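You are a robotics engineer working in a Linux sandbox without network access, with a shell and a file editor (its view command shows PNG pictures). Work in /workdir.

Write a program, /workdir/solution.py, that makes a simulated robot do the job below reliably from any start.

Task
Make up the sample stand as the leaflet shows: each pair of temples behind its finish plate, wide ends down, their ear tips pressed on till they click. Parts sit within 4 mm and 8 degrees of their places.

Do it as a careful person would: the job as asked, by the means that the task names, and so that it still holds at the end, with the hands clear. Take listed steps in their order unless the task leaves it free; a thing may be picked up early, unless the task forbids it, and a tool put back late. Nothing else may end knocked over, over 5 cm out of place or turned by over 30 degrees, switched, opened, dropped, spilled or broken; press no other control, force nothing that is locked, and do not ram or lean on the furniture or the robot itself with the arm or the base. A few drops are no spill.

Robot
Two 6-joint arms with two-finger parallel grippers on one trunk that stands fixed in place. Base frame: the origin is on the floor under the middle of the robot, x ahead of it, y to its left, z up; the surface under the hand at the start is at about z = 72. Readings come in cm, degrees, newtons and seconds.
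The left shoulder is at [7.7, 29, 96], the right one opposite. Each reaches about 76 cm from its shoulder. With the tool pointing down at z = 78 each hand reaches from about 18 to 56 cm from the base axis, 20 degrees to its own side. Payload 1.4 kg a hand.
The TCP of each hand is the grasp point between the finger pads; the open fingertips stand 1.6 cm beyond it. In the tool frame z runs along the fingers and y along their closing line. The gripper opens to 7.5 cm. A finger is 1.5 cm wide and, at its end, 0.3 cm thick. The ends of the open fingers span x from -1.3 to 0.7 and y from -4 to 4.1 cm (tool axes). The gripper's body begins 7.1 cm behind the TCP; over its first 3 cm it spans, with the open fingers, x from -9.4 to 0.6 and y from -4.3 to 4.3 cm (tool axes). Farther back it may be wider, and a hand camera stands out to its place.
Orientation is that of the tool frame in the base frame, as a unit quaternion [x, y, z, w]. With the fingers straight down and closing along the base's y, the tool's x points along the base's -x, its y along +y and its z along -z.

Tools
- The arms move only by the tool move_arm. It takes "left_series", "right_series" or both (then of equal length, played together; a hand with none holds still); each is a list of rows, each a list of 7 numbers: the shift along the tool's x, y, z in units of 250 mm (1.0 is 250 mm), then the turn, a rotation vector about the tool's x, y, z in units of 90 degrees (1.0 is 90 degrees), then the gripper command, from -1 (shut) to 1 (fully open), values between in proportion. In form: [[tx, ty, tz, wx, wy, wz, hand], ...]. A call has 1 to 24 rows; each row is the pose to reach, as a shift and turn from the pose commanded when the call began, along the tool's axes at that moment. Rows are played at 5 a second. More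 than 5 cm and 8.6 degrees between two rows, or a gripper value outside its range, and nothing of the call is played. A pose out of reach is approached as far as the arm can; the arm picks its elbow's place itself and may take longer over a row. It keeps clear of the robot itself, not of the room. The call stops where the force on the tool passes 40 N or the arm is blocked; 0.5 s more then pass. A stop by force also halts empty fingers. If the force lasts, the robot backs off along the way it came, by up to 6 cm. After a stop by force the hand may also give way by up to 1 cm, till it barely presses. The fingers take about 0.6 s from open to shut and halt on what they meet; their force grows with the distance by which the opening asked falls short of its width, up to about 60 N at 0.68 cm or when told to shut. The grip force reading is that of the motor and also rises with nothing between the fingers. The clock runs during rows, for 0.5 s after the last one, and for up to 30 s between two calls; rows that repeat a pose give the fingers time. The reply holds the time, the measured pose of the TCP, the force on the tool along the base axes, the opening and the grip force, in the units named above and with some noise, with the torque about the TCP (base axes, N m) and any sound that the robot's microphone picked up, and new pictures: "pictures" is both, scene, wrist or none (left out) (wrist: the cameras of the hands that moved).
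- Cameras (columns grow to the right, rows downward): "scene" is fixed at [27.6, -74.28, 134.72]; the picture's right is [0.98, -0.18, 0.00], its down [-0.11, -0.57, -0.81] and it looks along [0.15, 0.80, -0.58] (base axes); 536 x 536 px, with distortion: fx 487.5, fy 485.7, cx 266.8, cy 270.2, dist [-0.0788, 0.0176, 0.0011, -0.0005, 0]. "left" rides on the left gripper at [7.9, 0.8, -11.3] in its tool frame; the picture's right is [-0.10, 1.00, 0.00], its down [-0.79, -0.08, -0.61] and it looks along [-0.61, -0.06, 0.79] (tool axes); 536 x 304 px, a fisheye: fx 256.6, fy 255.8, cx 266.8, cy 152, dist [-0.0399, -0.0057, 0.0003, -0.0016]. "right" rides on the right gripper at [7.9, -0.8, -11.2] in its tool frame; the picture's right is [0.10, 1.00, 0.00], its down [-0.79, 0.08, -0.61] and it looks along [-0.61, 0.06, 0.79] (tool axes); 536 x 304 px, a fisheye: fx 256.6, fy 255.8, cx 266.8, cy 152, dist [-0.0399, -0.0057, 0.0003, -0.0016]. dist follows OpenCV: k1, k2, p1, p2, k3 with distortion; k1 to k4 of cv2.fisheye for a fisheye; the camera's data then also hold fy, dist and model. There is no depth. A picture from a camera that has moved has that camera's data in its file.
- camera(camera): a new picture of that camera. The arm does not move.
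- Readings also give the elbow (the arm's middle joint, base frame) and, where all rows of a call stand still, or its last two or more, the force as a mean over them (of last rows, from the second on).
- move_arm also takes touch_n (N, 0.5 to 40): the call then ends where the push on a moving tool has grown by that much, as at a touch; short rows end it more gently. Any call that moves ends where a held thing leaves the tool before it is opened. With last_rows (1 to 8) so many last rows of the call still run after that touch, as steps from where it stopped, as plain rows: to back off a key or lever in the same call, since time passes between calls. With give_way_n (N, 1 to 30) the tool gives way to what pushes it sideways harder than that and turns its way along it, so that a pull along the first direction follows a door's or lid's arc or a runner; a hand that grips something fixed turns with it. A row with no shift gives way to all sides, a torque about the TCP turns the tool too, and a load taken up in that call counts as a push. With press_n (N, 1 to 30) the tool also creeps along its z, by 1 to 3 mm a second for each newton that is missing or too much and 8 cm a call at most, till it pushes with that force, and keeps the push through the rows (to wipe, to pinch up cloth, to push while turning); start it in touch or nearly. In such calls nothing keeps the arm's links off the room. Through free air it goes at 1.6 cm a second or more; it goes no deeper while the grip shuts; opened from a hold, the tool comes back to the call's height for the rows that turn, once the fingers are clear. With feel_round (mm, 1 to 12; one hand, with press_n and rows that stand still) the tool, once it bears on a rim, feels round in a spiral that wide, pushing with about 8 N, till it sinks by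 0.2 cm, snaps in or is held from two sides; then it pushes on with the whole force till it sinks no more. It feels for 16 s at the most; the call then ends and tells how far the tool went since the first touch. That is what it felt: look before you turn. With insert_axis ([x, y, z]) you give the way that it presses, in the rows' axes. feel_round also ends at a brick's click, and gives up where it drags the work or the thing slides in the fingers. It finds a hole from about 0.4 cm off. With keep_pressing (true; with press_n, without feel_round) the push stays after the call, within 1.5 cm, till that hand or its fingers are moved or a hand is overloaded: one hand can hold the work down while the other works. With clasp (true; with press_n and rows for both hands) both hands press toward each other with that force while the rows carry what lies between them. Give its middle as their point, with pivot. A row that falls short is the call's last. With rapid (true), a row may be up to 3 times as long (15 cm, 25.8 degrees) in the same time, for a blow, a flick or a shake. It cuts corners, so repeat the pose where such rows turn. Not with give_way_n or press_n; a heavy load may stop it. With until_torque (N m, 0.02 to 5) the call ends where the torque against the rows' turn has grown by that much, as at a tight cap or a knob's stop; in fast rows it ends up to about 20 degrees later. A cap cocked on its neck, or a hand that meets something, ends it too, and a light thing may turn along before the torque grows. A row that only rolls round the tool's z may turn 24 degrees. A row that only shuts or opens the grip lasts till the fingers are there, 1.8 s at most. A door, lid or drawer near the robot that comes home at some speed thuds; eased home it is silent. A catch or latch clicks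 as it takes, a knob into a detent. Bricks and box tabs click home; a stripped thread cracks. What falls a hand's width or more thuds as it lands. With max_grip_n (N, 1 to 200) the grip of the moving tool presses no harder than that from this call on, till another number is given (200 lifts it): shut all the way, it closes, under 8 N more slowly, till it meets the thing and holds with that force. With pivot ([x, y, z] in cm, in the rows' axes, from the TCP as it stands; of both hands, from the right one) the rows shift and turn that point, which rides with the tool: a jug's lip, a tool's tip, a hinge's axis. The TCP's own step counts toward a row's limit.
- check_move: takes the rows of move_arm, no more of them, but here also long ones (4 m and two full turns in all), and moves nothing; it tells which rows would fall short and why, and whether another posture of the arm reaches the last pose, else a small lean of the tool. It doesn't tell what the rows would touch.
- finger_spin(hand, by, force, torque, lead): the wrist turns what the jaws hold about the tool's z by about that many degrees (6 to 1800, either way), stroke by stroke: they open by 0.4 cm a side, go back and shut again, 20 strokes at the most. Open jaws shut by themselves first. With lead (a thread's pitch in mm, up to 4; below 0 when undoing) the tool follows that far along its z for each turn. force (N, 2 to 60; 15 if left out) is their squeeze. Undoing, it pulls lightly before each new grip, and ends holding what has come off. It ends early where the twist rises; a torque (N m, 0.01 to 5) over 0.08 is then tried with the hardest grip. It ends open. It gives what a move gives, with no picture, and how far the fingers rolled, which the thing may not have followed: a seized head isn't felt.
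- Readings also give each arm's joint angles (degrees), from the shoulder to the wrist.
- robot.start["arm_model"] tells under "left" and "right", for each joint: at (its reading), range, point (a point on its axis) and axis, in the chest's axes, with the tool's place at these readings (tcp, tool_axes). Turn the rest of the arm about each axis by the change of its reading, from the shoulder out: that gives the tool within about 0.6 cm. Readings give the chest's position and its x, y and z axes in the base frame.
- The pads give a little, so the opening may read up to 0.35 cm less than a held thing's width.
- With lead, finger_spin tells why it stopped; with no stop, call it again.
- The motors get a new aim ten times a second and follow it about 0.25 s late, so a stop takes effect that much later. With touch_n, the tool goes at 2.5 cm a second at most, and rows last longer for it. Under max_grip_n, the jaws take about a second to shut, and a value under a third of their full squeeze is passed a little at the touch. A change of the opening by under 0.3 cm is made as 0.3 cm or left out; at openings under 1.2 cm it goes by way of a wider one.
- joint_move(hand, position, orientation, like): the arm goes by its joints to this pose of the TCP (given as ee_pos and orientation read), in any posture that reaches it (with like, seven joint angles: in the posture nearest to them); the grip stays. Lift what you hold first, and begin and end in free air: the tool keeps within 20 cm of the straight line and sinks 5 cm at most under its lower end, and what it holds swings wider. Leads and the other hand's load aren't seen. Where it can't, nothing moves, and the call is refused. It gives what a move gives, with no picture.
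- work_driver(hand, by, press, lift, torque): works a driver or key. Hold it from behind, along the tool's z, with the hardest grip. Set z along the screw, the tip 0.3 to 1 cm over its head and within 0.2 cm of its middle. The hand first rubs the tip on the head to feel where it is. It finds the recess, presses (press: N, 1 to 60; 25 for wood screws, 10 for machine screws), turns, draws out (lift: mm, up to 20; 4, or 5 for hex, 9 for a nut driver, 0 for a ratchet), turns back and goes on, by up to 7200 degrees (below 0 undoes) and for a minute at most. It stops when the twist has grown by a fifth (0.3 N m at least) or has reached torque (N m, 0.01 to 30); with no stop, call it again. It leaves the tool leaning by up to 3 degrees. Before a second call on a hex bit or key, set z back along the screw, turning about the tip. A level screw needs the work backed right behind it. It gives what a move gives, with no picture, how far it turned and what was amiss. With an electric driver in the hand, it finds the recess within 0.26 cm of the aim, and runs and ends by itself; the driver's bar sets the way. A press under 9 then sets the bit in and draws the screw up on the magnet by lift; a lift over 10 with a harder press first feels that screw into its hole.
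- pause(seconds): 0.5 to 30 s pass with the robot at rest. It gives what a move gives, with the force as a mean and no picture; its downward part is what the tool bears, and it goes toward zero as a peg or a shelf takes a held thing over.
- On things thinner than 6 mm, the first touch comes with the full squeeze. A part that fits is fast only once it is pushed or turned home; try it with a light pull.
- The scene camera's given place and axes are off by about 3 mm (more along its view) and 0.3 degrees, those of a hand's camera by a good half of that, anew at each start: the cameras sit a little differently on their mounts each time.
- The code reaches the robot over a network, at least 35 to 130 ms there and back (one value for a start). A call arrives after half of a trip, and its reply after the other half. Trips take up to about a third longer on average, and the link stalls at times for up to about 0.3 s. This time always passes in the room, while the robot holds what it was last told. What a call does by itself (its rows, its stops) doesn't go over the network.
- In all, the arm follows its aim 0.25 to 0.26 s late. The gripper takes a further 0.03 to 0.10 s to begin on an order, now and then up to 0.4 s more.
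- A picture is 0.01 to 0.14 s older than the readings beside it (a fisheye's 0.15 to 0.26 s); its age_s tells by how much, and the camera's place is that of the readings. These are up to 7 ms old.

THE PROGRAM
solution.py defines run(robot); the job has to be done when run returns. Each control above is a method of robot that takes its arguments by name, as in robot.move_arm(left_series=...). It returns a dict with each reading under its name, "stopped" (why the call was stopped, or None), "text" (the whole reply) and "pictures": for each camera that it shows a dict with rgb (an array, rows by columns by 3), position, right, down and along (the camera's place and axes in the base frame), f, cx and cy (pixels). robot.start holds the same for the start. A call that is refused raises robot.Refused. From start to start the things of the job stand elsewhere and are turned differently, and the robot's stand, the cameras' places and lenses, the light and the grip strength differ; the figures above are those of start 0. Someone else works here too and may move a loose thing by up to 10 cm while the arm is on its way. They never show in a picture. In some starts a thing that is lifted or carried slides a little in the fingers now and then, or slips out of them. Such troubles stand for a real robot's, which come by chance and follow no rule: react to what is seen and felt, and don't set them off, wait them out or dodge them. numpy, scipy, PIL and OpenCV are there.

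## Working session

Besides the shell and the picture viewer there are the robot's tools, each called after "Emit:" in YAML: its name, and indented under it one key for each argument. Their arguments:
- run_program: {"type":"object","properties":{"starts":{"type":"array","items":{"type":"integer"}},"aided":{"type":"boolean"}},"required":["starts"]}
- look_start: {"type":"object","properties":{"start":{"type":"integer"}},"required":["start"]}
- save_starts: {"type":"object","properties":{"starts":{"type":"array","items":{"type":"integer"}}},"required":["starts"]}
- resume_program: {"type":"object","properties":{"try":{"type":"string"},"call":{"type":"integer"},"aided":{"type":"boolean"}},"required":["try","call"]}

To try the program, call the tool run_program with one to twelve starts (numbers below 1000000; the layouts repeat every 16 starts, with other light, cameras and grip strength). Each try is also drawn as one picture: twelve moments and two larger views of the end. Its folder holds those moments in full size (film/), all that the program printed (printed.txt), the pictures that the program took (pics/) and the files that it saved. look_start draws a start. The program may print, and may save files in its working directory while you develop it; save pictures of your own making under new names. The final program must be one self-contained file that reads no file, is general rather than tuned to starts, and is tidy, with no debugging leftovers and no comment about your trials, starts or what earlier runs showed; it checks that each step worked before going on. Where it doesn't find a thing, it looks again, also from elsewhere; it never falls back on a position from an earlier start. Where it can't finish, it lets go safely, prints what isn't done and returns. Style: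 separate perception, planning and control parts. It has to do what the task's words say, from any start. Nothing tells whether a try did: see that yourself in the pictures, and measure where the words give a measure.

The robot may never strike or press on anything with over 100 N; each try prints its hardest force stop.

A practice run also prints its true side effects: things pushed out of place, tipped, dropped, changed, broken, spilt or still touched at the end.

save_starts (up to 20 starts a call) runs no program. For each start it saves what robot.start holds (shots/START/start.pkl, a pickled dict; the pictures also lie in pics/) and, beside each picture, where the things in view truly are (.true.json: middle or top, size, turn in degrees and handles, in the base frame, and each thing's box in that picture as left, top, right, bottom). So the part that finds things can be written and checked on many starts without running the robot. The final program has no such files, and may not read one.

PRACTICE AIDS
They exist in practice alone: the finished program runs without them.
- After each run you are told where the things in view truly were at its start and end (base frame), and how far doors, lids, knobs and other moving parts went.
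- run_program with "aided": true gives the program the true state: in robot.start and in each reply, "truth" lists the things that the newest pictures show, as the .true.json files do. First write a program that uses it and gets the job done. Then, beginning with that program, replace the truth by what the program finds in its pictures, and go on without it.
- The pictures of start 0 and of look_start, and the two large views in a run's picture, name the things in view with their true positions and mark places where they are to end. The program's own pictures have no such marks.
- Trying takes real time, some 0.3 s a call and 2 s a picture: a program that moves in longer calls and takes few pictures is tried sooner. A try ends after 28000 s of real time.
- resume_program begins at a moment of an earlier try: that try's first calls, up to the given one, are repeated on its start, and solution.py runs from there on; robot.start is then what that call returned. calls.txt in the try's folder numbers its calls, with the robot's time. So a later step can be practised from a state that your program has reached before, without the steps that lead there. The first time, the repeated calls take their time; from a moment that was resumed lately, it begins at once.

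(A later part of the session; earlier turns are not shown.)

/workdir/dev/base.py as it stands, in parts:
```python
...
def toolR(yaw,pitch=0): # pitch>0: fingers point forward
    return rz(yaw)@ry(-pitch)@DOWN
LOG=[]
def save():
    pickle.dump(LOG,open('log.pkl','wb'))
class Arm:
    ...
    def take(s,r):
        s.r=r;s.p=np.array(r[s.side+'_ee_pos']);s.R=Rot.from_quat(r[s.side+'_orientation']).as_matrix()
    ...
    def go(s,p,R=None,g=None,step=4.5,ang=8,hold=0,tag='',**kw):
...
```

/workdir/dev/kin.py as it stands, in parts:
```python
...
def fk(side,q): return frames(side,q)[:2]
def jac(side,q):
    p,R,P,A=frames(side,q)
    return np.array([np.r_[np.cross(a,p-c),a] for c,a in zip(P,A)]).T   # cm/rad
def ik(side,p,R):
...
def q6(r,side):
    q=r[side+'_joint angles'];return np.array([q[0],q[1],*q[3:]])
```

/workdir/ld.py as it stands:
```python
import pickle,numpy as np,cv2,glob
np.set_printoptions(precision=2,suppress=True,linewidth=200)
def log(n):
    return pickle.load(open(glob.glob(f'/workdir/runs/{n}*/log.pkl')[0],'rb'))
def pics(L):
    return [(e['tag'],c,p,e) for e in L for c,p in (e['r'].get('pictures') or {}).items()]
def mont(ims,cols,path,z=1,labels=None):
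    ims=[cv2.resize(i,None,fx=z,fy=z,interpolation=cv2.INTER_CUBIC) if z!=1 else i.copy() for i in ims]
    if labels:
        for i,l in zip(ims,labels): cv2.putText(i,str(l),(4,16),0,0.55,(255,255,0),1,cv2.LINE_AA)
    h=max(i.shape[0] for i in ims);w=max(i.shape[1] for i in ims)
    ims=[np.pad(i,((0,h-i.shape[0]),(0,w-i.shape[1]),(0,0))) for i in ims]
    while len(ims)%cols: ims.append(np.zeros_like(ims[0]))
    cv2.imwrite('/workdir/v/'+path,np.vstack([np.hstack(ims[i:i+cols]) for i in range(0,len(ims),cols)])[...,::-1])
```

```bash
cd /workdir; ls runs; python3 - <<'E'
import sys;sys.path.insert(0,'dev')
from kin import *
from ld import *
n=sorted(glob.glob('runs/*'))[-1][5:8]
X=[]
for e in log(n):
    s=e['side'];r=e['r'];qm=ik(s,np.array(r[s+'_ee_pos']),Rot.from_quat(r[s+'_orientation']).as_matrix());qm=q6(r,s);qc=ik(s,e['cp'],e['cR'])
    tau=jac(s,qm).T@np.r_[np.array(r[s+'_wrist_force'])/100,r[s+'_moment']]
    if e['tag'] not in('up','down'):print(e['tag'],r['clock'],'qm',qm,'e',qc-qm,'tau',tau)
    X.append((np.radians(qc-qm),tau))
X=np.array(X)
for j in range(6): print(j,np.polyfit(X[:,0,j],X[:,1,j],1),np.corrcoef(X[:,0,j],X[:,1,j])[0,1])
E
```

```text
002_start9
003_start1
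004_start1
006_start1
init 1.6 qm [-37.7   5.1  95.7  79.   90.2 -37.1] e [-0.04 -0.01  0.05  0.02 -0.02 -0.07] tau [ 0.15 -0.05 -0.02  0.04 -0.12  0.05]
go 3.9 qm [ 14.3  19.5 101.   22.6  97.8  10.1] e [ 0.2   0.86 -0.44 -2.6   1.46  1.1 ] tau [-0.32  0.74  2.39  1.72  0.1  -0.16]
creep 5.0 qm [ 14.4  19.5 101.   21.6  98.9  10.8] e [ 0.1   0.86 -0.44 -1.6   0.36  0.4 ] tau [-0.41  0.34  1.74  1.33  0.08 -0.16]
creep 6.1 qm [ 14.4  19.5 101.   21.6  98.9  10.8] e [ 0.1   0.86 -0.44 -1.6   0.36  0.4 ] tau [-0.18  0.62  2.07  1.51  0.05 -0.19]
creep 7.7 qm [ 14.4  19.5 100.9  21.6  98.9  10.8] e [ 0.1   0.86 -0.34 -1.6   0.36  0.4 ] tau [-0.75  1.05  2.33  1.56  0.21 -0.22]
creep 10.2 qm [ 14.4  19.5 100.9  21.5  98.9  10.8] e [ 0.1   0.86 -0.34 -1.5   0.36  0.4 ] tau [-0.24  0.24  1.51  1.2   0.05 -0.1 ]
creep 15.8 qm [ 14.4  19.5 100.8  21.5  98.9  10.8] e [ 0.1   0.86 -0.24 -1.5   0.36  0.4 ] tau [-0.3   0.57  1.45  1.01  0.06 -0.12]
creep 26.6 qm [ 14.4  19.6 100.7  21.5  98.9  10.8] e [ 0.1   0.76 -0.14 -1.5   0.36  0.4 ] tau [-0.46  0.08  1.03  0.86  0.14 -0.14]
step 27.6 qm [ 18.   23.7 103.9  23.6 102.   14. ] e [0.5  0.66 0.66 0.4  1.26 1.2 ] tau [-0.51 -0.63 -0.54 -0.25  0.18 -0.1 ]
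creep 28.6 qm [ 18.   23.7 103.9  23.7 102.5  14.4] e [0.5  0.66 0.66 0.3  0.76 0.8 ] tau [-0.32 -0.29 -0.25 -0.1   0.09 -0.1 ]
creep 29.7 qm [ 18.   23.7 103.9  23.7 102.5  14.4] e [0.5  0.66 0.66 0.3  0.76 0.8 ] tau [-0.01 -0.5  -0.47 -0.21 -0.03 -0.08]
creep 31.3 qm [ 18.   23.7 103.9  23.7 102.5  14.4] e [0.5  0.66 0.66 0.3  0.76 0.8 ] tau [-0.16 -0.71 -0.46 -0.1   0.06 -0.07]
creep 34.9 qm [ 18.   23.7 104.   23.7 102.5  14.4] e [0.5  0.66 0.56 0.3  0.76 0.8 ] tau [-0.2  -0.55 -0.51 -0.2   0.05 -0.11]
step 36.3 qm [10.2 16.9 98.6 16.5 96.   7.6] e [ 0.3  -0.54 -2.04 -0.5  -0.74 -0.4 ] tau [-0.25  1.13  1.13  0.55  0.06  0.03]
creep 37.3 qm [10.1 16.8 98.5 16.4 95.3  7.4] e [ 0.4  -0.44 -1.94 -0.4  -0.04 -0.2 ] tau [ 0.23  1.22  1.01  0.42 -0.06  0.04]
creep 38.4 qm [10.1 16.8 98.5 16.4 95.3  7.4] e [ 0.4  -0.44 -1.94 -0.4  -0.04 -0.2 ] tau [-0.07  1.27  0.86  0.31  0.02  0.08]
creep 40.0 qm [10.1 16.8 98.5 16.4 95.3  7.4] e [ 0.4  -0.44 -1.94 -0.4  -0.04 -0.2 ] tau [ 0.3   1.24  1.03  0.44 -0.07  0.07]
creep 43.6 qm [10.1 16.8 98.4 16.3 95.3  7.3] e [ 0.4  -0.44 -1.84 -0.3  -0.04 -0.1 ] tau [ 0.54  1.8   1.52  0.63 -0.18  0.14]
p 45.4 qm [10.4 16.8 98.4 16.4 95.3  7.4] e [ 0.5  -0.04 -1.44 -0.    0.36  0.2 ] tau [-0.57  0.96  1.64  0.95  0.2  -0.03]
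p 47.3 qm [10.8 16.9 98.2 16.5 95.4  7.5] e [ 0.5   0.26 -0.84  0.3   0.66  0.5 ] tau [-0.68  1.08  2.26  1.35  0.2  -0.13]
p 49.2 qm [11.3 16.9 98.2 16.5 95.9  7.9] e [ 0.4   0.66 -0.44  0.7   0.56  0.5 ] tau [-0.36 -0.28  0.18  0.19  0.11 -0.13]
p 51.0 qm [11.6 16.9 98.2 16.6 96.2  8.3] e [ 0.5   1.06 -0.04  1.    0.66  0.5 ] tau [-0.81 -0.32  0.24  0.24  0.26 -0.17]
p 52.9 qm [12.  17.1 98.3 16.6 96.5  8.7] e [0.5  1.26 0.26 1.4  0.76 0.5 ] tau [-0.21 -1.36 -1.17 -0.5   0.05 -0.08]
p 54.8 qm [12.5 17.7 98.3 17.3 97.   8.9] e [0.4  1.06 0.66 1.1  0.66 0.7 ] tau [-0.83 -1.52 -1.2  -0.47  0.27 -0.14]
p 56.6 qm [13.  18.2 98.4 18.3 97.5  9.4] e [0.3  0.96 0.96 0.5  0.56 0.6 ] tau [-0.51 -1.05 -0.66 -0.22  0.17 -0.12]
p 58.5 qm [13.3 18.8 99.1 18.5 97.7  9.9] e [0.4  0.76 0.66 0.7  0.76 0.5 ] tau [-0.36 -0.75 -0.22  0.02  0.15 -0.1 ]
p 60.4 qm [13.9 19.  99.1 19.  98.2 10.3] e [0.2  0.96 1.06 0.6  0.66 0.5 ] tau [-0.45 -1.61 -1.29 -0.52  0.17 -0.09]
p 62.3 qm [14.2 19.3 99.8 19.2 98.6 10.7] e [0.3  1.06 0.76 0.8  0.66 0.5 ] tau [-0.68 -1.27 -1.02 -0.39  0.23 -0.12]
p 64.2 qm [ 14.5  19.6 100.3  19.7  99.   11. ] e [0.4  1.16 0.66 0.7  0.66 0.6 ] tau [-0.45 -0.78 -0.46 -0.12  0.14 -0.12]
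p 66.0 qm [ 14.9  20.1 100.6  20.   99.5  11.2] e [0.4  1.06 0.76 0.8  0.56 0.8 ] tau [-0.52 -1.21 -0.88 -0.31  0.21 -0.1 ]
p 67.9 qm [ 15.2  20.4 101.1  20.2  99.6  11.7] e [0.5  1.16 0.66 1.   0.86 0.7 ] tau [-0.3  -1.42 -1.12 -0.41  0.12 -0.06]
p 69.8 qm [ 15.7  20.9 101.3  21.1 100.3  12.3] e [0.4  1.06 0.86 0.5  0.56 0.5 ] tau [-0.33 -1.04 -0.67 -0.17  0.14 -0.1 ]
p 71.6 qm [ 16.   21.8 101.3  21.7 100.6  12.5] e [0.5  0.56 1.26 0.3  0.66 0.7 ] tau [-0.19 -1.19 -0.76 -0.17  0.07 -0.1 ]
p 73.5 qm [ 16.4  21.8 102.   21.7 100.9  12.9] e [0.5  0.96 0.96 0.7  0.76 0.7 ] tau [-0.31 -1.61 -1.09 -0.3   0.13 -0.13]
p 75.6 qm [ 16.4  21.8 102.   22.  100.9  12.9] e [ 0.1   0.56  0.56 -0.    0.36  0.3 ] tau [ 0.04 -0.9  -0.67 -0.13 -0.05 -0.05]
p 77.4 qm [ 16.2  21.8 101.9  22.  100.9  12.8] e [-0.1   0.16  0.26 -0.4  -0.04  0.  ] tau [ 0.11 -0.7  -0.26  0.1  -0.01  0.  ]
p 79.3 qm [ 16.   21.8 101.9  21.9 100.8  12.8] e [-0.3  -0.24 -0.14 -0.7  -0.34 -0.4 ] tau [ 0.42  0.13  0.   -0.01 -0.12  0.11]
p 81.2 qm [ 15.7  21.8 101.9  21.9 100.4  12.4] e [-0.4  -0.64 -0.54 -1.1  -0.34 -0.4 ] tau [-0.17  0.85  1.7   1.05  0.07  0.  ]
p 83.0 qm [ 15.4  21.7 101.8  21.4 100.1  12. ] e [-0.5  -0.94 -0.84 -1.   -0.44 -0.4 ] tau [ 0.6   1.33  1.32  0.59 -0.21  0.12]
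p 85.0 qm [ 14.9  21.7 101.1  21.   99.8  11.8] e [-0.4  -1.34 -0.54 -1.   -0.54 -0.6 ] tau [ 0.34  1.01  0.77  0.28 -0.15  0.1 ]
p 86.9 qm [ 14.5  21.3 101.1  20.6  99.4  11.3] e [-0.4  -1.34 -0.94 -1.   -0.54 -0.5 ] tau [ 0.67  1.83  1.31  0.4  -0.27  0.13]
p 88.7 qm [ 14.1  20.8 100.8  19.7  99.   10.8] e [-0.4  -1.24 -1.04 -0.5  -0.54 -0.4 ] tau [-0.13  1.54  0.75  0.08  0.01  0.11]
p 90.6 qm [ 13.8  20.7 100.3  19.7  98.6  10.4] e [-0.5  -1.54 -0.94 -0.9  -0.54 -0.4 ] tau [ 0.44  1.65  1.26  0.43 -0.17  0.08]
p 92.5 qm [13.3 20.3 99.9 19.2 98.1 10. ] e [-0.4  -1.54 -0.94 -0.8  -0.44 -0.4 ] tau [ 0.4   1.44  1.02  0.34 -0.12  0.12]
p 94.4 qm [12.8 20.2 98.7 19.2 97.7  9.5] e [-0.3  -1.84 -0.14 -1.2  -0.44 -0.3 ] tau [ 0.43  1.04  0.13 -0.22 -0.17  0.13]
p 96.3 qm [12.3 19.6 98.6 19.1 97.1  9.1] e [-0.2  -1.64 -0.44 -1.5  -0.24 -0.3 ] tau [ 0.55  1.9   1.4   0.46 -0.18  0.1 ]
p 98.2 qm [11.9 19.2 98.3 18.5 96.8  8.7] e [-0.2  -1.64 -0.54 -1.3  -0.34 -0.3 ] tau [ 0.39  1.49  1.29  0.57 -0.15  0.1 ]
p 100.0 qm [11.6 18.8 98.  18.  96.4  8.5] e [-0.3  -1.64 -0.64 -1.2  -0.34 -0.5 ] tau [ 0.41  1.45  1.23  0.51 -0.12  0.09]
p 101.9 qm [11.3 18.6 97.4 17.8 96.   8.1] e [-0.4  -1.84 -0.44 -1.4  -0.34 -0.5 ] tau [ 0.69  2.14  1.77  0.69 -0.21  0.07]
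p 103.8 qm [10.9 18.2 96.8 17.5 95.6  7.6] e [-0.4  -1.84 -0.24 -1.5  -0.34 -0.4 ] tau [ 0.66  1.85  1.66  0.75 -0.2   0.1 ]
0 [-52.28   0.  ] -0.7650786772433481
1 [-56.03   0.25] -0.8786488689564863
2 [-58.56   0.35] -0.7679964419200055
3 [-23.81   0.19] -0.7178748118734468
4 [13.12 -0.03] 0.8154759607518911
5 [-10.22   0.  ] -0.8884070330323686
```

```bash
cd /workdir; cat > cam0.py <<'E'
import numpy as np,cv2
from scipy.spatial.transform import Rotation as Rot
class Cam:
    def __init__(s,p):
        s.img=p['rgb'];s.c=np.array(p['position'],float);R=np.c_[p['right'],p['down'],p['along']];u,_,v=np.linalg.svd(R);s.R=u@v
        s.f=np.array([p['f'],p['fy']]);s.pp=np.array([p['cx'],p['cy']]);s.d=np.array(p['dist']);s.fish=p['model']=='fisheye'
    def proj(s,P,c=None,R=None):
        X=(np.asarray(P,float)-(s.c if c is None else c))@(s.R if R is None else R);k=s.d
        if s.fish:
            r=np.hypot(X[...,0],X[...,1])+1e-12;t=np.arctan2(r,X[...,2]);t2=t*t
            return X[...,:2]*(t*(1+t2*(k[0]+t2*(k[1]+t2*(k[2]+t2*k[3]))))/r)[...,None]*s.f+s.pp
        x,y=X[...,0]/X[...,2],X[...,1]/X[...,2];r=x*x+y*y;g=1+r*(k[0]+r*(k[1]+r*k[4]))
        return np.stack([x*g+2*k[2]*x*y+k[3]*(r+2*x*x),y*g+k[2]*(r+2*y*y)+2*k[3]*x*y],-1)*s.f+s.pp
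    def ray(s,uv):
        m=(np.asarray(uv,float)-s.pp)/s.f;k=s.d;td=np.linalg.norm(m,axis=-1)+1e-12;t=td.copy()
        for _ in range(8):
            t2=t*t;t=td/((1+t2*(k[0]+t2*(k[1]+t2*(k[2]+t2*k[3])))) if s.fish else (1+t2*(k[0]+t2*k[1])))
        if not s.fish: t=np.arctan(t)
        return np.concatenate([m*(np.sin(t)/td)[...,None],np.cos(t)[...,None]],-1)@s.R.T
def Rz(a): return Rot.from_euler('z',a,degrees=True).as_matrix()
def boxedges(lo,hi):
    E=[]
    for a in range(3):
        b,c=[(1,2),(0,2),(0,1)][a]
        for i in(0,1):
            for j in(0,1):
                p=np.zeros((2,3));p[0,a]=lo[a];p[1,a]=hi[a];p[:,b]=(lo,hi)[i][b];p[:,c]=(lo,hi)[j][c];E.append(p)
    return E
def draw(im,cam,E,z,col=(0,255,0),**kw):
    for e in E:
        P=e[0]+np.linspace(0,1,20)[:,None]*(e[1]-e[0])
        cv2.polylines(im,[((cam.proj(P,**kw)+.5)*z*16-8).astype(np.int32)],False,col,1,cv2.LINE_AA,4)
E
python3 - <<'E'
from ld import *
from cam0 import *
P=pics(log('004'));ims=[]
for t,c,p,e in P:
    if t not in('stand2','stand3','tips2','plates2'): continue
    cam=Cam(p);im=cv2.resize(cam.img,None,fx=1.5,fy=1.5,interpolation=cv2.INTER_CUBIC)
    for th in e['r']['truth']:
        s=np.array(th['size'])/2
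        draw(im,cam,[x@Rz(th['yaw']).T+th['centre'] for x in boxedges(-s,s)],1.5)
    ims.append(im)
mont(ims,2,'a.png')
E
```

```text
(no output)
```

View /workdir/v/a.png

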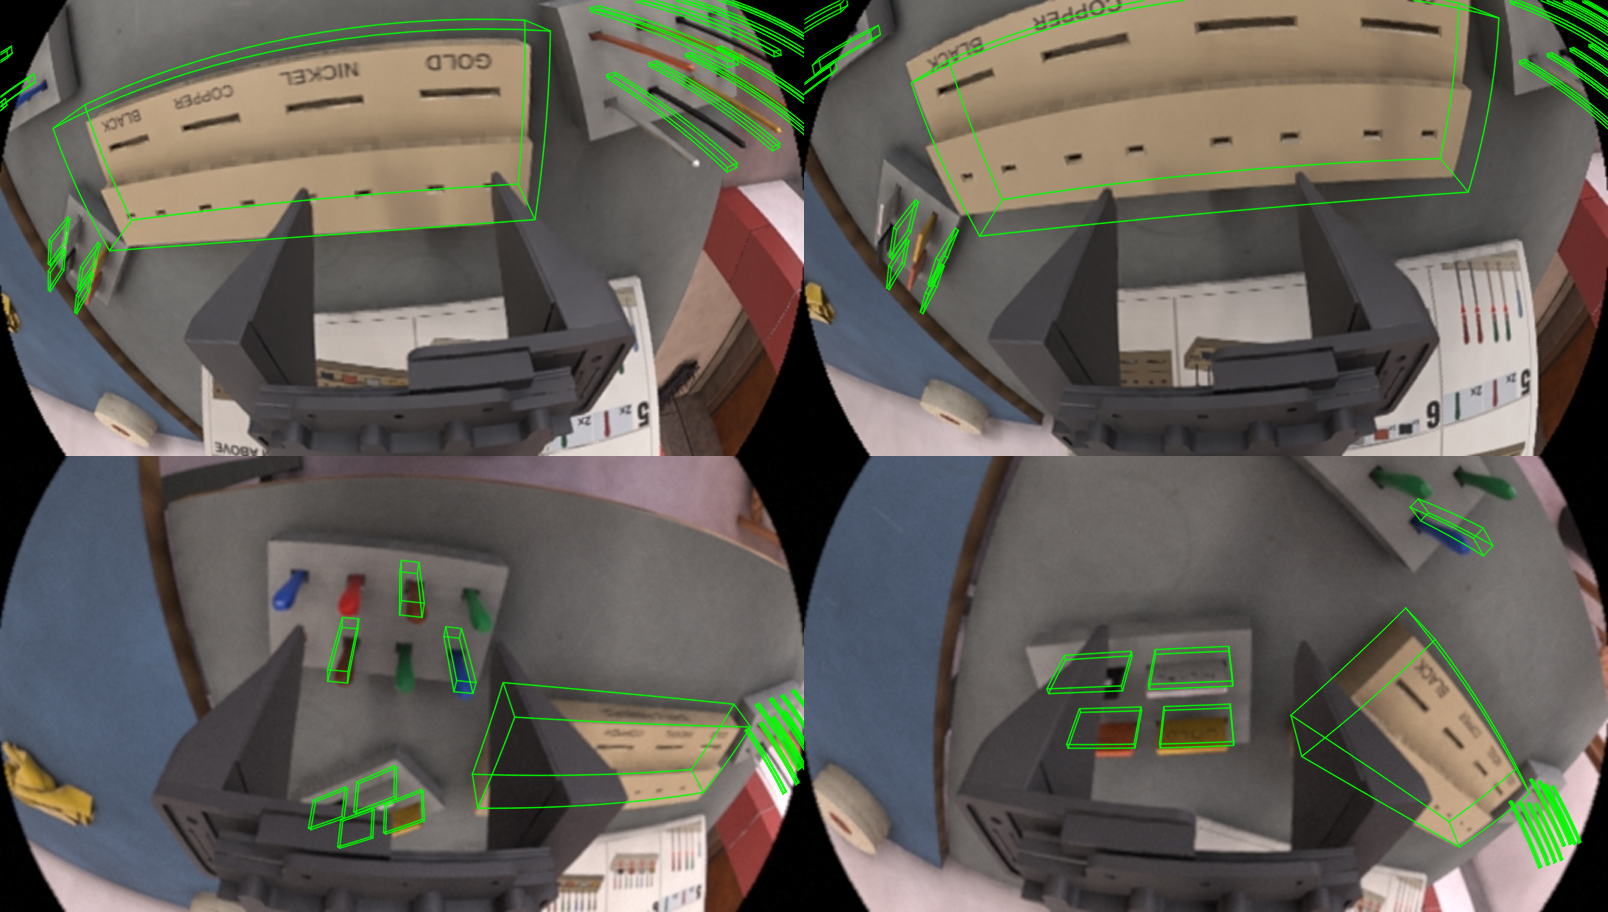

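```bash
cd /workdir; python3 - <<'E'
from ld import *
P={t:p['rgb'] for t,c,p,e in pics(log('004'))}
a=P['stand3'];
mont([a[0:110,240:440],P['stand2'][10:120,370:570-34],P['temples3'][40:165,180:335],P['tips2'][50:175,170:350]],2,'a.png',4)
print(a[84:96,270:286,1]);print(a[110:125,300])
E
```

```text
[[138 138 137 138 139 138 136 137 137 136 136 136 136 137 137 136]
 [138 137 137 138 137 136 135 137 136 136 136 136 136 138 137 137]
 [138 137 137 138 138 137 136 136 137 137 137 136 136 138 138 138]
 [137 137 137 136 137 137 137 137 137 136 136 136 136 138 138 137]
 [137 138 137 136 137 138 138 137 137 138 137 138 138 137 137 137]
 [138 139 138 137 137 139 138 138 139 139 138 138 137 135 136 137]
 [140 138 134 133 133 132 131 128 126 126 126 125 123 121 126 132]
 [136 130 120 112 111 109 104  97  91  86  86  83  81  88 100 118]
 [123 106  91  75  64  59  55  52  48  46  43  39  44  67  83 110]
 [120  94  78  54  34  27  27  28  28  28  26  22  32  61  79 109]
 [123  94  77  51  32  39  44  49  54  57  56  56  64  78  83 106]
 [122  94  81  65  62  79  84  91  98 103 104 108 114 115 100 109]]
[[154 132 105]
 [155 132 105]
 [154 132 105]
 [154 132 105]
 [153 131 104]
 [153 131 104]
 [153 131 105]
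 [153 131 104]
 [153 132 105]
 [152 130 103]
 [151 130 104]
 [151 129 103]
 [149 129 104]
 [139 122 100]
 [103  90  76]]
```

View /workdir/v/a.png

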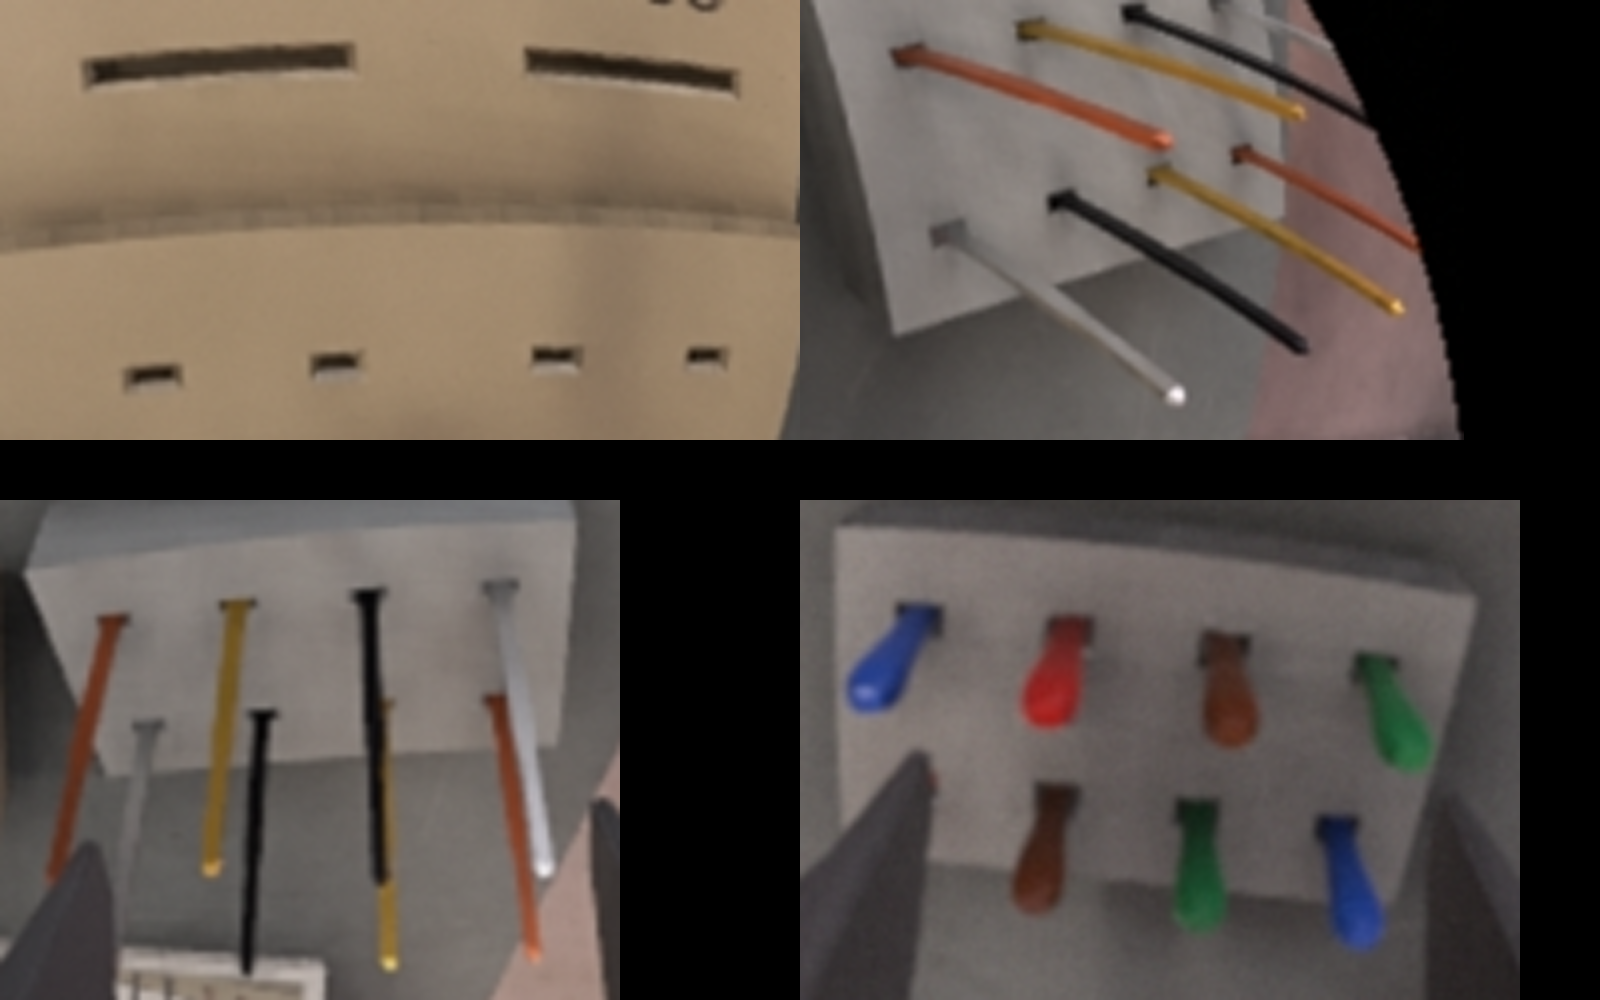

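```bash
cd /workdir; cat > trk0.py <<'E'
from cam0 import *
from scipy.optimize import least_squares
def prism(profile,x0,x1):
    "edges (p0,p1,n1,n2) of a y-z profile (ccw) drawn along x"
    P=np.array(profile,float);n=len(P);E=[]
    N=[np.array([0,(P[(i+1)%n]-P[i])[1],-(P[(i+1)%n]-P[i])[0]]) for i in range(n)];N=[v/np.linalg.norm(v) for v in N]
    for i in range(n):
        a,b=P[i],P[(i+1)%n]
        E.append((np.r_[x0,a],np.r_[x1,a],N[i-1],N[i]))
        E.append((np.r_[x0,a],np.r_[x0,b],np.array([-1.,0,0]),N[i]))
        E.append((np.r_[x1,a],np.r_[x1,b],np.array([1.,0,0]),N[i]))
    return E
def stand_edges(ys=0.,h1=2.8,L=14.6,W=5.2,H=3.8): return prism([(-W,0),(W,0),(W,H),(ys,H),(ys,h1),(-W,h1)],-L,L)
def samples(E,step=.4,counts=None):
    out=[];cn=[]
    for k,(a,b,n1,n2) in enumerate(E):
        l=np.linalg.norm(b-a);m=counts[k] if counts else max(1,int(l/step));cn.append(m)
        for t in (np.arange(m)+.5)/m: out.append(np.r_[a+t*(b-a),(b-a)/l,n1,n2,k])
    out=np.array(out);return out[:,:3],out[:,3:6],out[:,6:9],out[:,9:12],out[:,12].astype(int),cn
def search(F,uv,n,r,sign):
    s=np.arange(-r-1,r+1.01,.5);t=np.c_[-n[:,1],n[:,0]]
    pr=0
    for o in(-1,0,1):
        g=(uv[:,None]+s[None,:,None]*n[:,None]+o*t[:,None]).astype(np.float32)
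        pr=pr+cv2.remap(F,g[...,0],g[...,1],cv2.INTER_CUBIC,borderMode=cv2.BORDER_REPLICATE)/3
    d=(pr[:,2:]-pr[:,:-2]);d=np.where(sign[:,None]==0,np.abs(d),d*sign[:,None]);s=s[1:-1]
    k=np.argmax((d*np.exp(-.5*(s/r)**2))[:,1:-1],1)+1;i=np.arange(len(k))
    a,b,c=d[i,k-1],d[i,k],d[i,k+1]
    return s[k]+.5*np.clip((a-c)/(2*(a-2*b+c)-1e-9),-1,1),b*(b>=a)*(b>=c)
def finger_mask(img):
    return cv2.dilate((cv2.GaussianBlur(img.max(2),(0,0),1)<12).astype(np.uint8),np.ones((7,7)))
def track(cam,c,R,E,ranges=(25,15,8,4,2,2),crease=False):
    "c,R camera in body frame"
    f=cam.img.astype(np.float32);F=cv2.GaussianBlur(f[...,0]-f[...,2],(0,0),.7);Y=cv2.GaussianBlur(f.mean(2),(0,0),.5)
    P,T,N1,N2,K,_=samples(E);c0,R0=c.copy(),R.copy();bad=finger_mask(cam.img)
    for r in ranges:
        v1=((c-P)*N1).sum(1)>0;v2=((c-P)*N2).sum(1)>0
        uv=cam.proj(P,c,R);t=cam.proj(P+.01*T,c,R)-uv;t/=np.linalg.norm(t,axis=1)[:,None];n=np.c_[-t[:,1],t[:,0]]
        o=cam.proj(P+.01*(N1+N2),c,R)-uv;n*=np.sign((o*n).sum(1))[:,None]
        ok=(uv[:,0]>3)&(uv[:,0]<532)&(uv[:,1]>3)&(uv[:,1]<300)
        ok[ok]&=bad[uv[ok,1].astype(int),uv[ok,0].astype(int)]==0
        sil=ok&(v1!=v2);idx=np.where(sil)[0]
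        d,st=search(F,uv[idx],n[idx],r,-np.ones(len(idx)));g=st>5;idx=idx[g];d=d[g]
        if crease and r<=4:
            i2=np.where(ok&v1&v2)[0];d2,st=search(Y,uv[i2],n[i2],r,np.zeros(len(i2)));g=st>4
            idx=np.r_[idx,i2[g]];d=np.r_[d,d2[g]]
        tg=uv[idx]+d[:,None]*n[idx];nn=n[idx]
        def res(x):
            cc=c+x[:3];RR=Rot.from_rotvec(x[3:]).as_matrix()@R
            return np.r_[((cam.proj(P[idx],cc,RR)-tg)*nn).sum(1),(cc-c0)*r/6,Rot.from_matrix(RR@R0.T).as_rotvec()*r]
        s=least_squares(res,np.zeros(6),loss='cauchy',f_scale=r/6);c=c+s.x[:3];R=Rot.from_rotvec(s.x[3:]).as_matrix()@R
    return c,R,idx,tg,nn,s.fun[:-6]
E
cat > fit1.py <<'E'
from ld import *
from trk0 import *
P=pics(log('004'));ims=[];obs=[];B=Rz(-96);o=np.array([48.6,8.2,72])
for t,cn,p,e in P:
    if t not in('stand1','stand2','stand3','temples','temples2','temples3','plates1','stand4'): continue
    cam=Cam(p);c0,R0=B.T@(cam.c-o),B.T@cam.R
    c,R,idx,tg,nn,r=track(cam,c0,R0,stand_edges(),crease=True)
    print(t,len(idx),np.median(abs(r)),B@(c-c0),B@Rot.from_matrix(R@R0.T).as_rotvec(degrees=True))
    obs.append((cam,c,R,idx,tg,nn))
cn=samples(stand_edges())[5]
def res(x):
    Pp=samples(stand_edges(x[0],x[1],14.6,x[2],x[3]),counts=cn)[0];out=[]
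    for k,(cam,c,R,idx,tg,nn) in enumerate(obs):
        y=x[4+6*k:10+6*k];out.append(((cam.proj(Pp[idx],c+y[:3],Rot.from_rotvec(y[3:]).as_matrix()@R)-tg)*nn).sum(1))
    return np.concatenate(out)
s=least_squares(res,np.r_[0,2.8,5.2,3.8,np.zeros(6*len(obs))],loss='cauchy',f_scale=.4);print(s.x[:4],np.median(abs(s.fun)))
for k,(cam,c,R,idx,tg,nn) in enumerate(obs):
    y=s.x[4+6*k:10+6*k];c=c+y[:3];R=Rot.from_rotvec(y[3:]).as_matrix()@R
    if k not in (2,3,5,6): continue
    im=cv2.resize(cam.img,None,fx=1.5,fy=1.5,interpolation=cv2.INTER_CUBIC)
    draw(im,cam,[e[:2] for e in stand_edges(s.x[0],s.x[1],14.6,*s.x[2:4])],1.5,c=c,R=R);ims.append(im[:320])
mont(ims,2,'a.png')
E
python3 fit1.py
```

```text
temples 326 0.13172114850372374 [0.26 3.33 0.72] [-3.16  1.68 -1.2 ]
temples2 336 0.1182337720798397 [0.74 1.95 1.18] [-2.95  3.84 -3.08]
temples3 370 0.08040108855882161 [-0.72  1.32  2.1 ] [-2.69  7.   -0.68]
stand1 288 0.10459929645901458 [0.66 1.32 0.74] [-1.1   0.55 -0.05]
stand2 321 0.11197476702751483 [-0.4   0.31  2.15] [-0.63  2.61  0.23]
stand3 261 0.09374008067251262 [0.94 1.86 0.06] [-1.75 -1.27  0.11]
plates1 280 0.16882525308734353 [ 0.42  0.33 -0.55] [ 1.55 -0.17 -1.22]
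stand4 221 0.07894510146659005 [-2.96 -1.45 -0.38] [ 0.13 -7.39 -0.49]
[-0.    2.75  5.2   3.75] 0.10932559194783373
```

View /workdir/v/a.png

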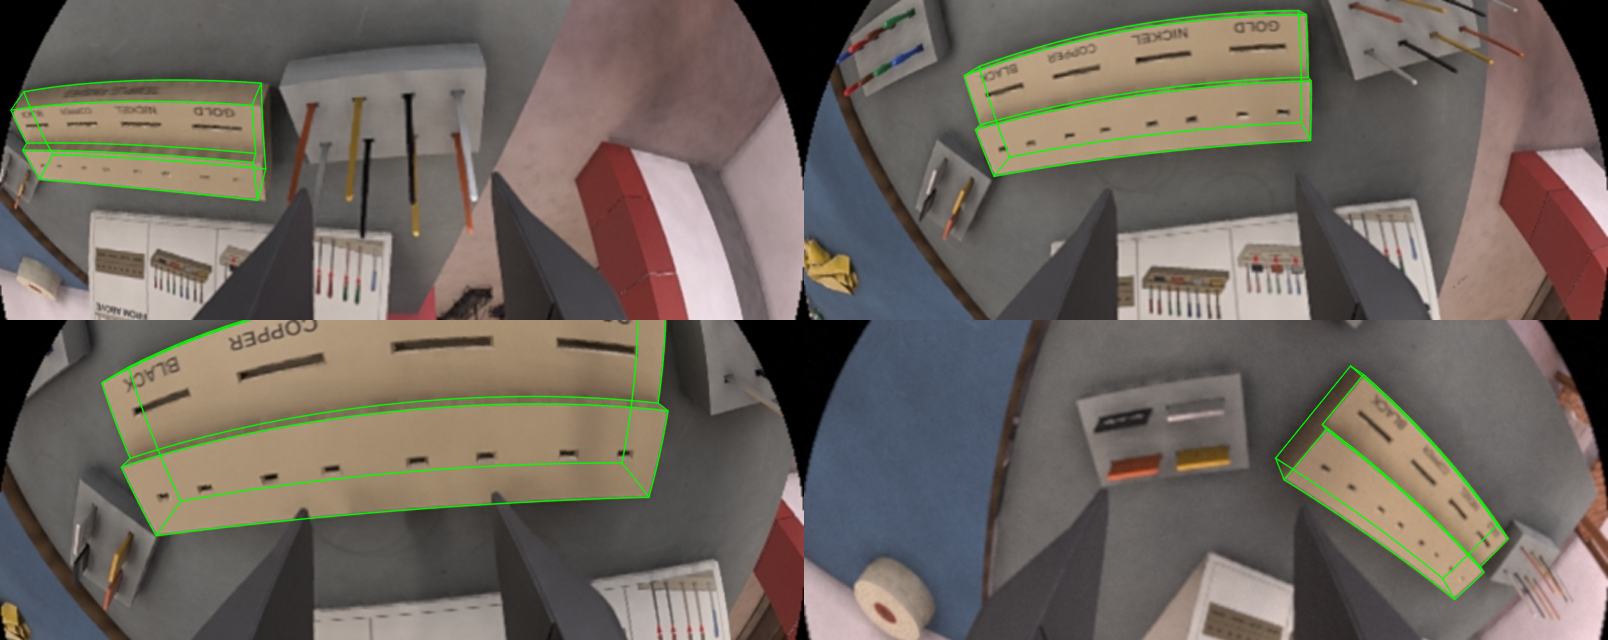

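```bash
cd /workdir; cat > fit2.py <<'E'
from ld import *
from trk0 import *
P=pics(log('004'));ims=[];B=Rz(-96);o=np.array([48.6,8.2,72])
for t,cn,p,e in P:
    if t not in('stand1','stand2','stand3'): continue
    cam=Cam(p);c0,R0=B.T@(cam.c-o),B.T@cam.R
    c,R,idx,tg,nn,r=track(cam,c0,R0,stand_edges(),crease=True);print(t,c)
    X,Y=np.meshgrid(np.arange(-15,15,.02),np.arange(5.4,-5.4,-.02));Z=np.where(Y>0,3.8,2.8)
    uv=cam.proj(np.stack([X,Y,Z],-1),c,R).astype(np.float32)
    im=cv2.remap(cam.img,uv[...,0],uv[...,1],cv2.INTER_CUBIC);g=im.mean(2).astype(np.float32);g=g/cv2.medianBlur(im,101).mean(2)
    n,lab,st,ce=cv2.connectedComponentsWithStats((abs(g-1)>.13).astype(np.uint8))
    for s in sorted(st[1:].tolist()):
        if 300<s[4]<9000 and s[2]>s[3]*1.3 and s[3]<45: print('x %.2f y %.2f w %.2f h %.2f'%(-15+.02*(s[0]+s[2]/2-.5),5.4-.02*(s[1]+s[3]/2-.5),s[2]*.02,s[3]*.02))
    ims.append(im)
mont(ims[1:],1,'a.png')
E
python3 fit2.py
```

```text
stand1 [-8.02 -8.95 31.83]
x -8.99 y -0.27 w 10.04 h 0.52
x -10.86 y -4.95 w 4.74 h 0.48
x -10.76 y -2.64 w 4.46 h 0.62
x -12.35 y 2.55 w 1.16 h 0.60
x -9.11 y 2.47 w 1.00 h 0.44
x -9.23 y 2.83 w 0.72 h 0.24
x -3.65 y -4.97 w 5.28 h 0.60
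x -3.53 y -2.63 w 4.44 h 0.64
x -3.53 y -4.29 w 4.32 h 0.84
x -5.12 y 2.56 w 1.02 h 0.66
x -1.95 y 2.56 w 1.08 h 0.58
x 3.67 y -4.89 w 5.64 h 0.72
x 1.99 y 2.49 w 1.04 h 0.48
x 3.66 y -2.62 w 4.34 h 0.66
x 3.64 y -4.28 w 4.26 h 0.82
x 5.24 y 2.51 w 1.10 h 0.56
x 10.83 y -4.95 w 5.48 h 0.56
x 9.18 y 2.56 w 1.10 h 0.62
x 10.81 y -2.60 w 4.36 h 0.66
x 9.54 y -4.28 w 1.46 h 0.86
x 11.66 y -4.29 w 2.34 h 0.80
x 12.35 y 2.56 w 1.12 h 0.62
stand2 [-8.42 -8.02 22.36]
x -10.80 y -2.64 w 4.38 h 0.58
x -10.60 y -4.93 w 4.42 h 0.52
x -9.19 y 2.51 w 1.00 h 0.48
x -8.95 y 5.32 w 1.12 h 0.18
x -3.70 y -4.99 w 5.62 h 0.64
x -3.56 y -2.63 w 4.42 h 0.60
x -5.14 y 2.57 w 1.06 h 0.56
x -3.89 y -4.30 w 1.92 h 0.82
x -2.12 y -4.32 w 1.46 h 0.86
x 3.64 y -4.91 w 5.74 h 0.72
x 3.62 y -2.60 w 4.38 h 0.66
x 2.03 y 2.55 w 1.08 h 0.52
x 3.63 y -4.29 w 4.28 h 0.80
x 5.23 y 2.55 w 1.12 h 0.56
x 10.79 y -4.95 w 5.52 h 0.56
x 10.84 y -2.62 w 4.42 h 0.66
x 9.22 y 2.59 w 1.06 h 0.56
x 10.85 y -4.30 w 4.08 h 0.86
x 12.37 y 2.51 w 1.12 h 0.48
x 13.60 y 5.31 w 2.10 h 0.20
stand3 [-2.7  -5.73 19.14]
x -10.78 y -2.64 w 4.38 h 0.58
x -12.35 y 2.52 w 1.04 h 0.50
x -12.08 y -4.02 w 0.70 h 0.30
x -11.42 y -2.32 w 1.42 h 0.18
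x -9.17 y 2.51 w 1.08 h 0.44
x -6.81 y 5.32 w 0.96 h 0.18
x -6.55 y 5.07 w 0.88 h 0.24
x -3.58 y -2.64 w 4.38 h 0.58
x -5.13 y 2.52 w 0.96 h 0.50
x -4.91 y 5.07 w 1.00 h 0.36
x -2.14 y 5.29 w 2.14 h 0.24
x -1.99 y 2.54 w 1.04 h 0.54
x 3.61 y -2.61 w 4.36 h 0.60
x 1.81 y -4.14 w 0.64 h 0.42
x 2.02 y 2.50 w 0.98 h 0.46
x 3.31 y 5.09 w 1.00 h 0.40
x 4.00 y -4.30 w 1.94 h 0.74
x 5.04 y 5.09 w 0.94 h 0.40
x 5.20 y 2.58 w 1.06 h 0.62
x 10.70 y -4.98 w 5.66 h 0.66
x 10.79 y -2.63 w 4.36 h 0.60
x 9.19 y 2.52 w 1.08 h 0.50
x 10.81 y -4.30 w 4.08 h 0.86
x 12.36 y 2.57 w 1.06 h 0.60
x 13.81 y 5.30 w 1.88 h 0.22/workdir/fit2.py:10: RuntimeWarning: divide by zero encountered in divide
  im=cv2.remap(cam.img,uv[...,0],uv[...,1],cv2.INTER_CUBIC);g=im.mean(2).astype(np.float32);g=g/cv2.medianBlur(im,101).mean(2)
/workdir/fit2.py:10: RuntimeWarning: invalid value encountered in divide
  im=cv2.remap(cam.img,uv[...,0],uv[...,1],cv2.INTER_CUBIC);g=im.mean(2).astype(np.float32);g=g/cv2.medianBlur(im,101).mean(2)
```

View /workdir/v/a.png

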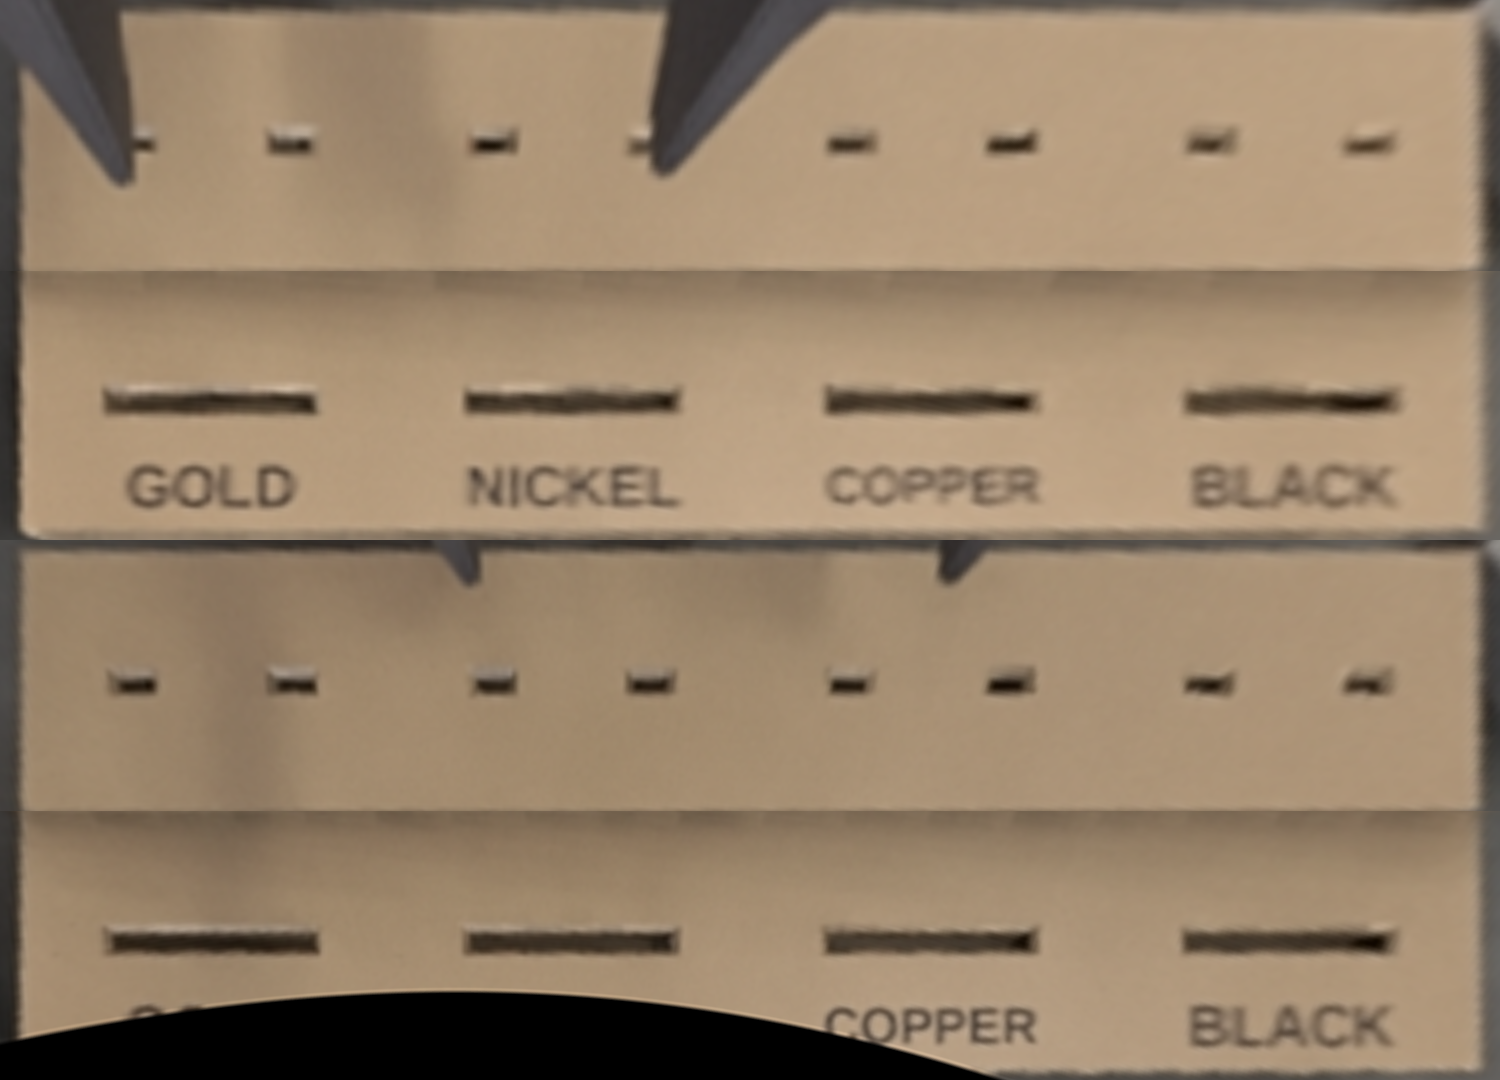

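```bash
cd /workdir; cat > dev/e3.py <<'E'
def run(robot):
    A=Arm(robot,'left');side='left'
    rng=np.random.default_rng(0)
    def play(Q,tag,**kw):
        rows=[]
        for q in Q:
            p,R=fk(side,q);rows.append([float(x) for x in np.r_[A.cR.T@(p-A.cp)/25,Rot.from_matrix(A.cR.T@R).as_rotvec(degrees=True)/90,1]])
        r=robot.move_arm(left_series=rows,**kw);A.cp,A.cR=p,R;A.take(r)
        LOG.append(dict(tag=tag,side=side,cp=A.cp.copy(),cR=A.cR.copy(),r=r,Q=np.array(Q)))
    try:
        A.go([40,25,98],toolR(0,20))
        q0=ik(side,np.array([52,12,82.]),toolR(-6,25))
        A.go(*fk(side,q0),hold=3)
        for j in range(6):
            for d in (3,0,-3,0):
                q=q0.copy();q[j]+=d*(1 if j!=1 else .7)
                play([q]*3,f'bl{j}',pictures='wrist')
        u=np.array([1,-1,-1,1,1,1.])
        for i in range(8):
            play([q0-2*u,q0-2*u,q0-2*u,q0-u,q0,q0,q0],'appr')
        dead=np.array([.5,1.3,1.1,1.2,.7,.7])
        for i in range(10):
            q=q0+rng.uniform(-.5,.5,6)
            play([q+dead*a*(-1)**k for k,a in enumerate(np.linspace(3,1,10))]+[q],'dith')
        for i in range(10):
            q=q0+rng.uniform(-.5,.5,6)
            play([q+dead*a*(-1)**k for k,a in enumerate([2.5,2.5,2.5,2.2,2,1.8,1.6,1.4])]+[q],'dith2')
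        for j in (1,2,3):
          for amp in (1.2,1.5,1.8,2.1,2.5):
            for sg in (1,1,-1,-1):
                q=q6(A.r,side);d=np.zeros(6);d[j]=sg*amp*dead[j]
                play([q,q+d,q],f'pulse{j}')
    finally: save()
E
cat dev/base.py dev/kin.py dev/e3.py > solution.py
```

```text
(no output)
```

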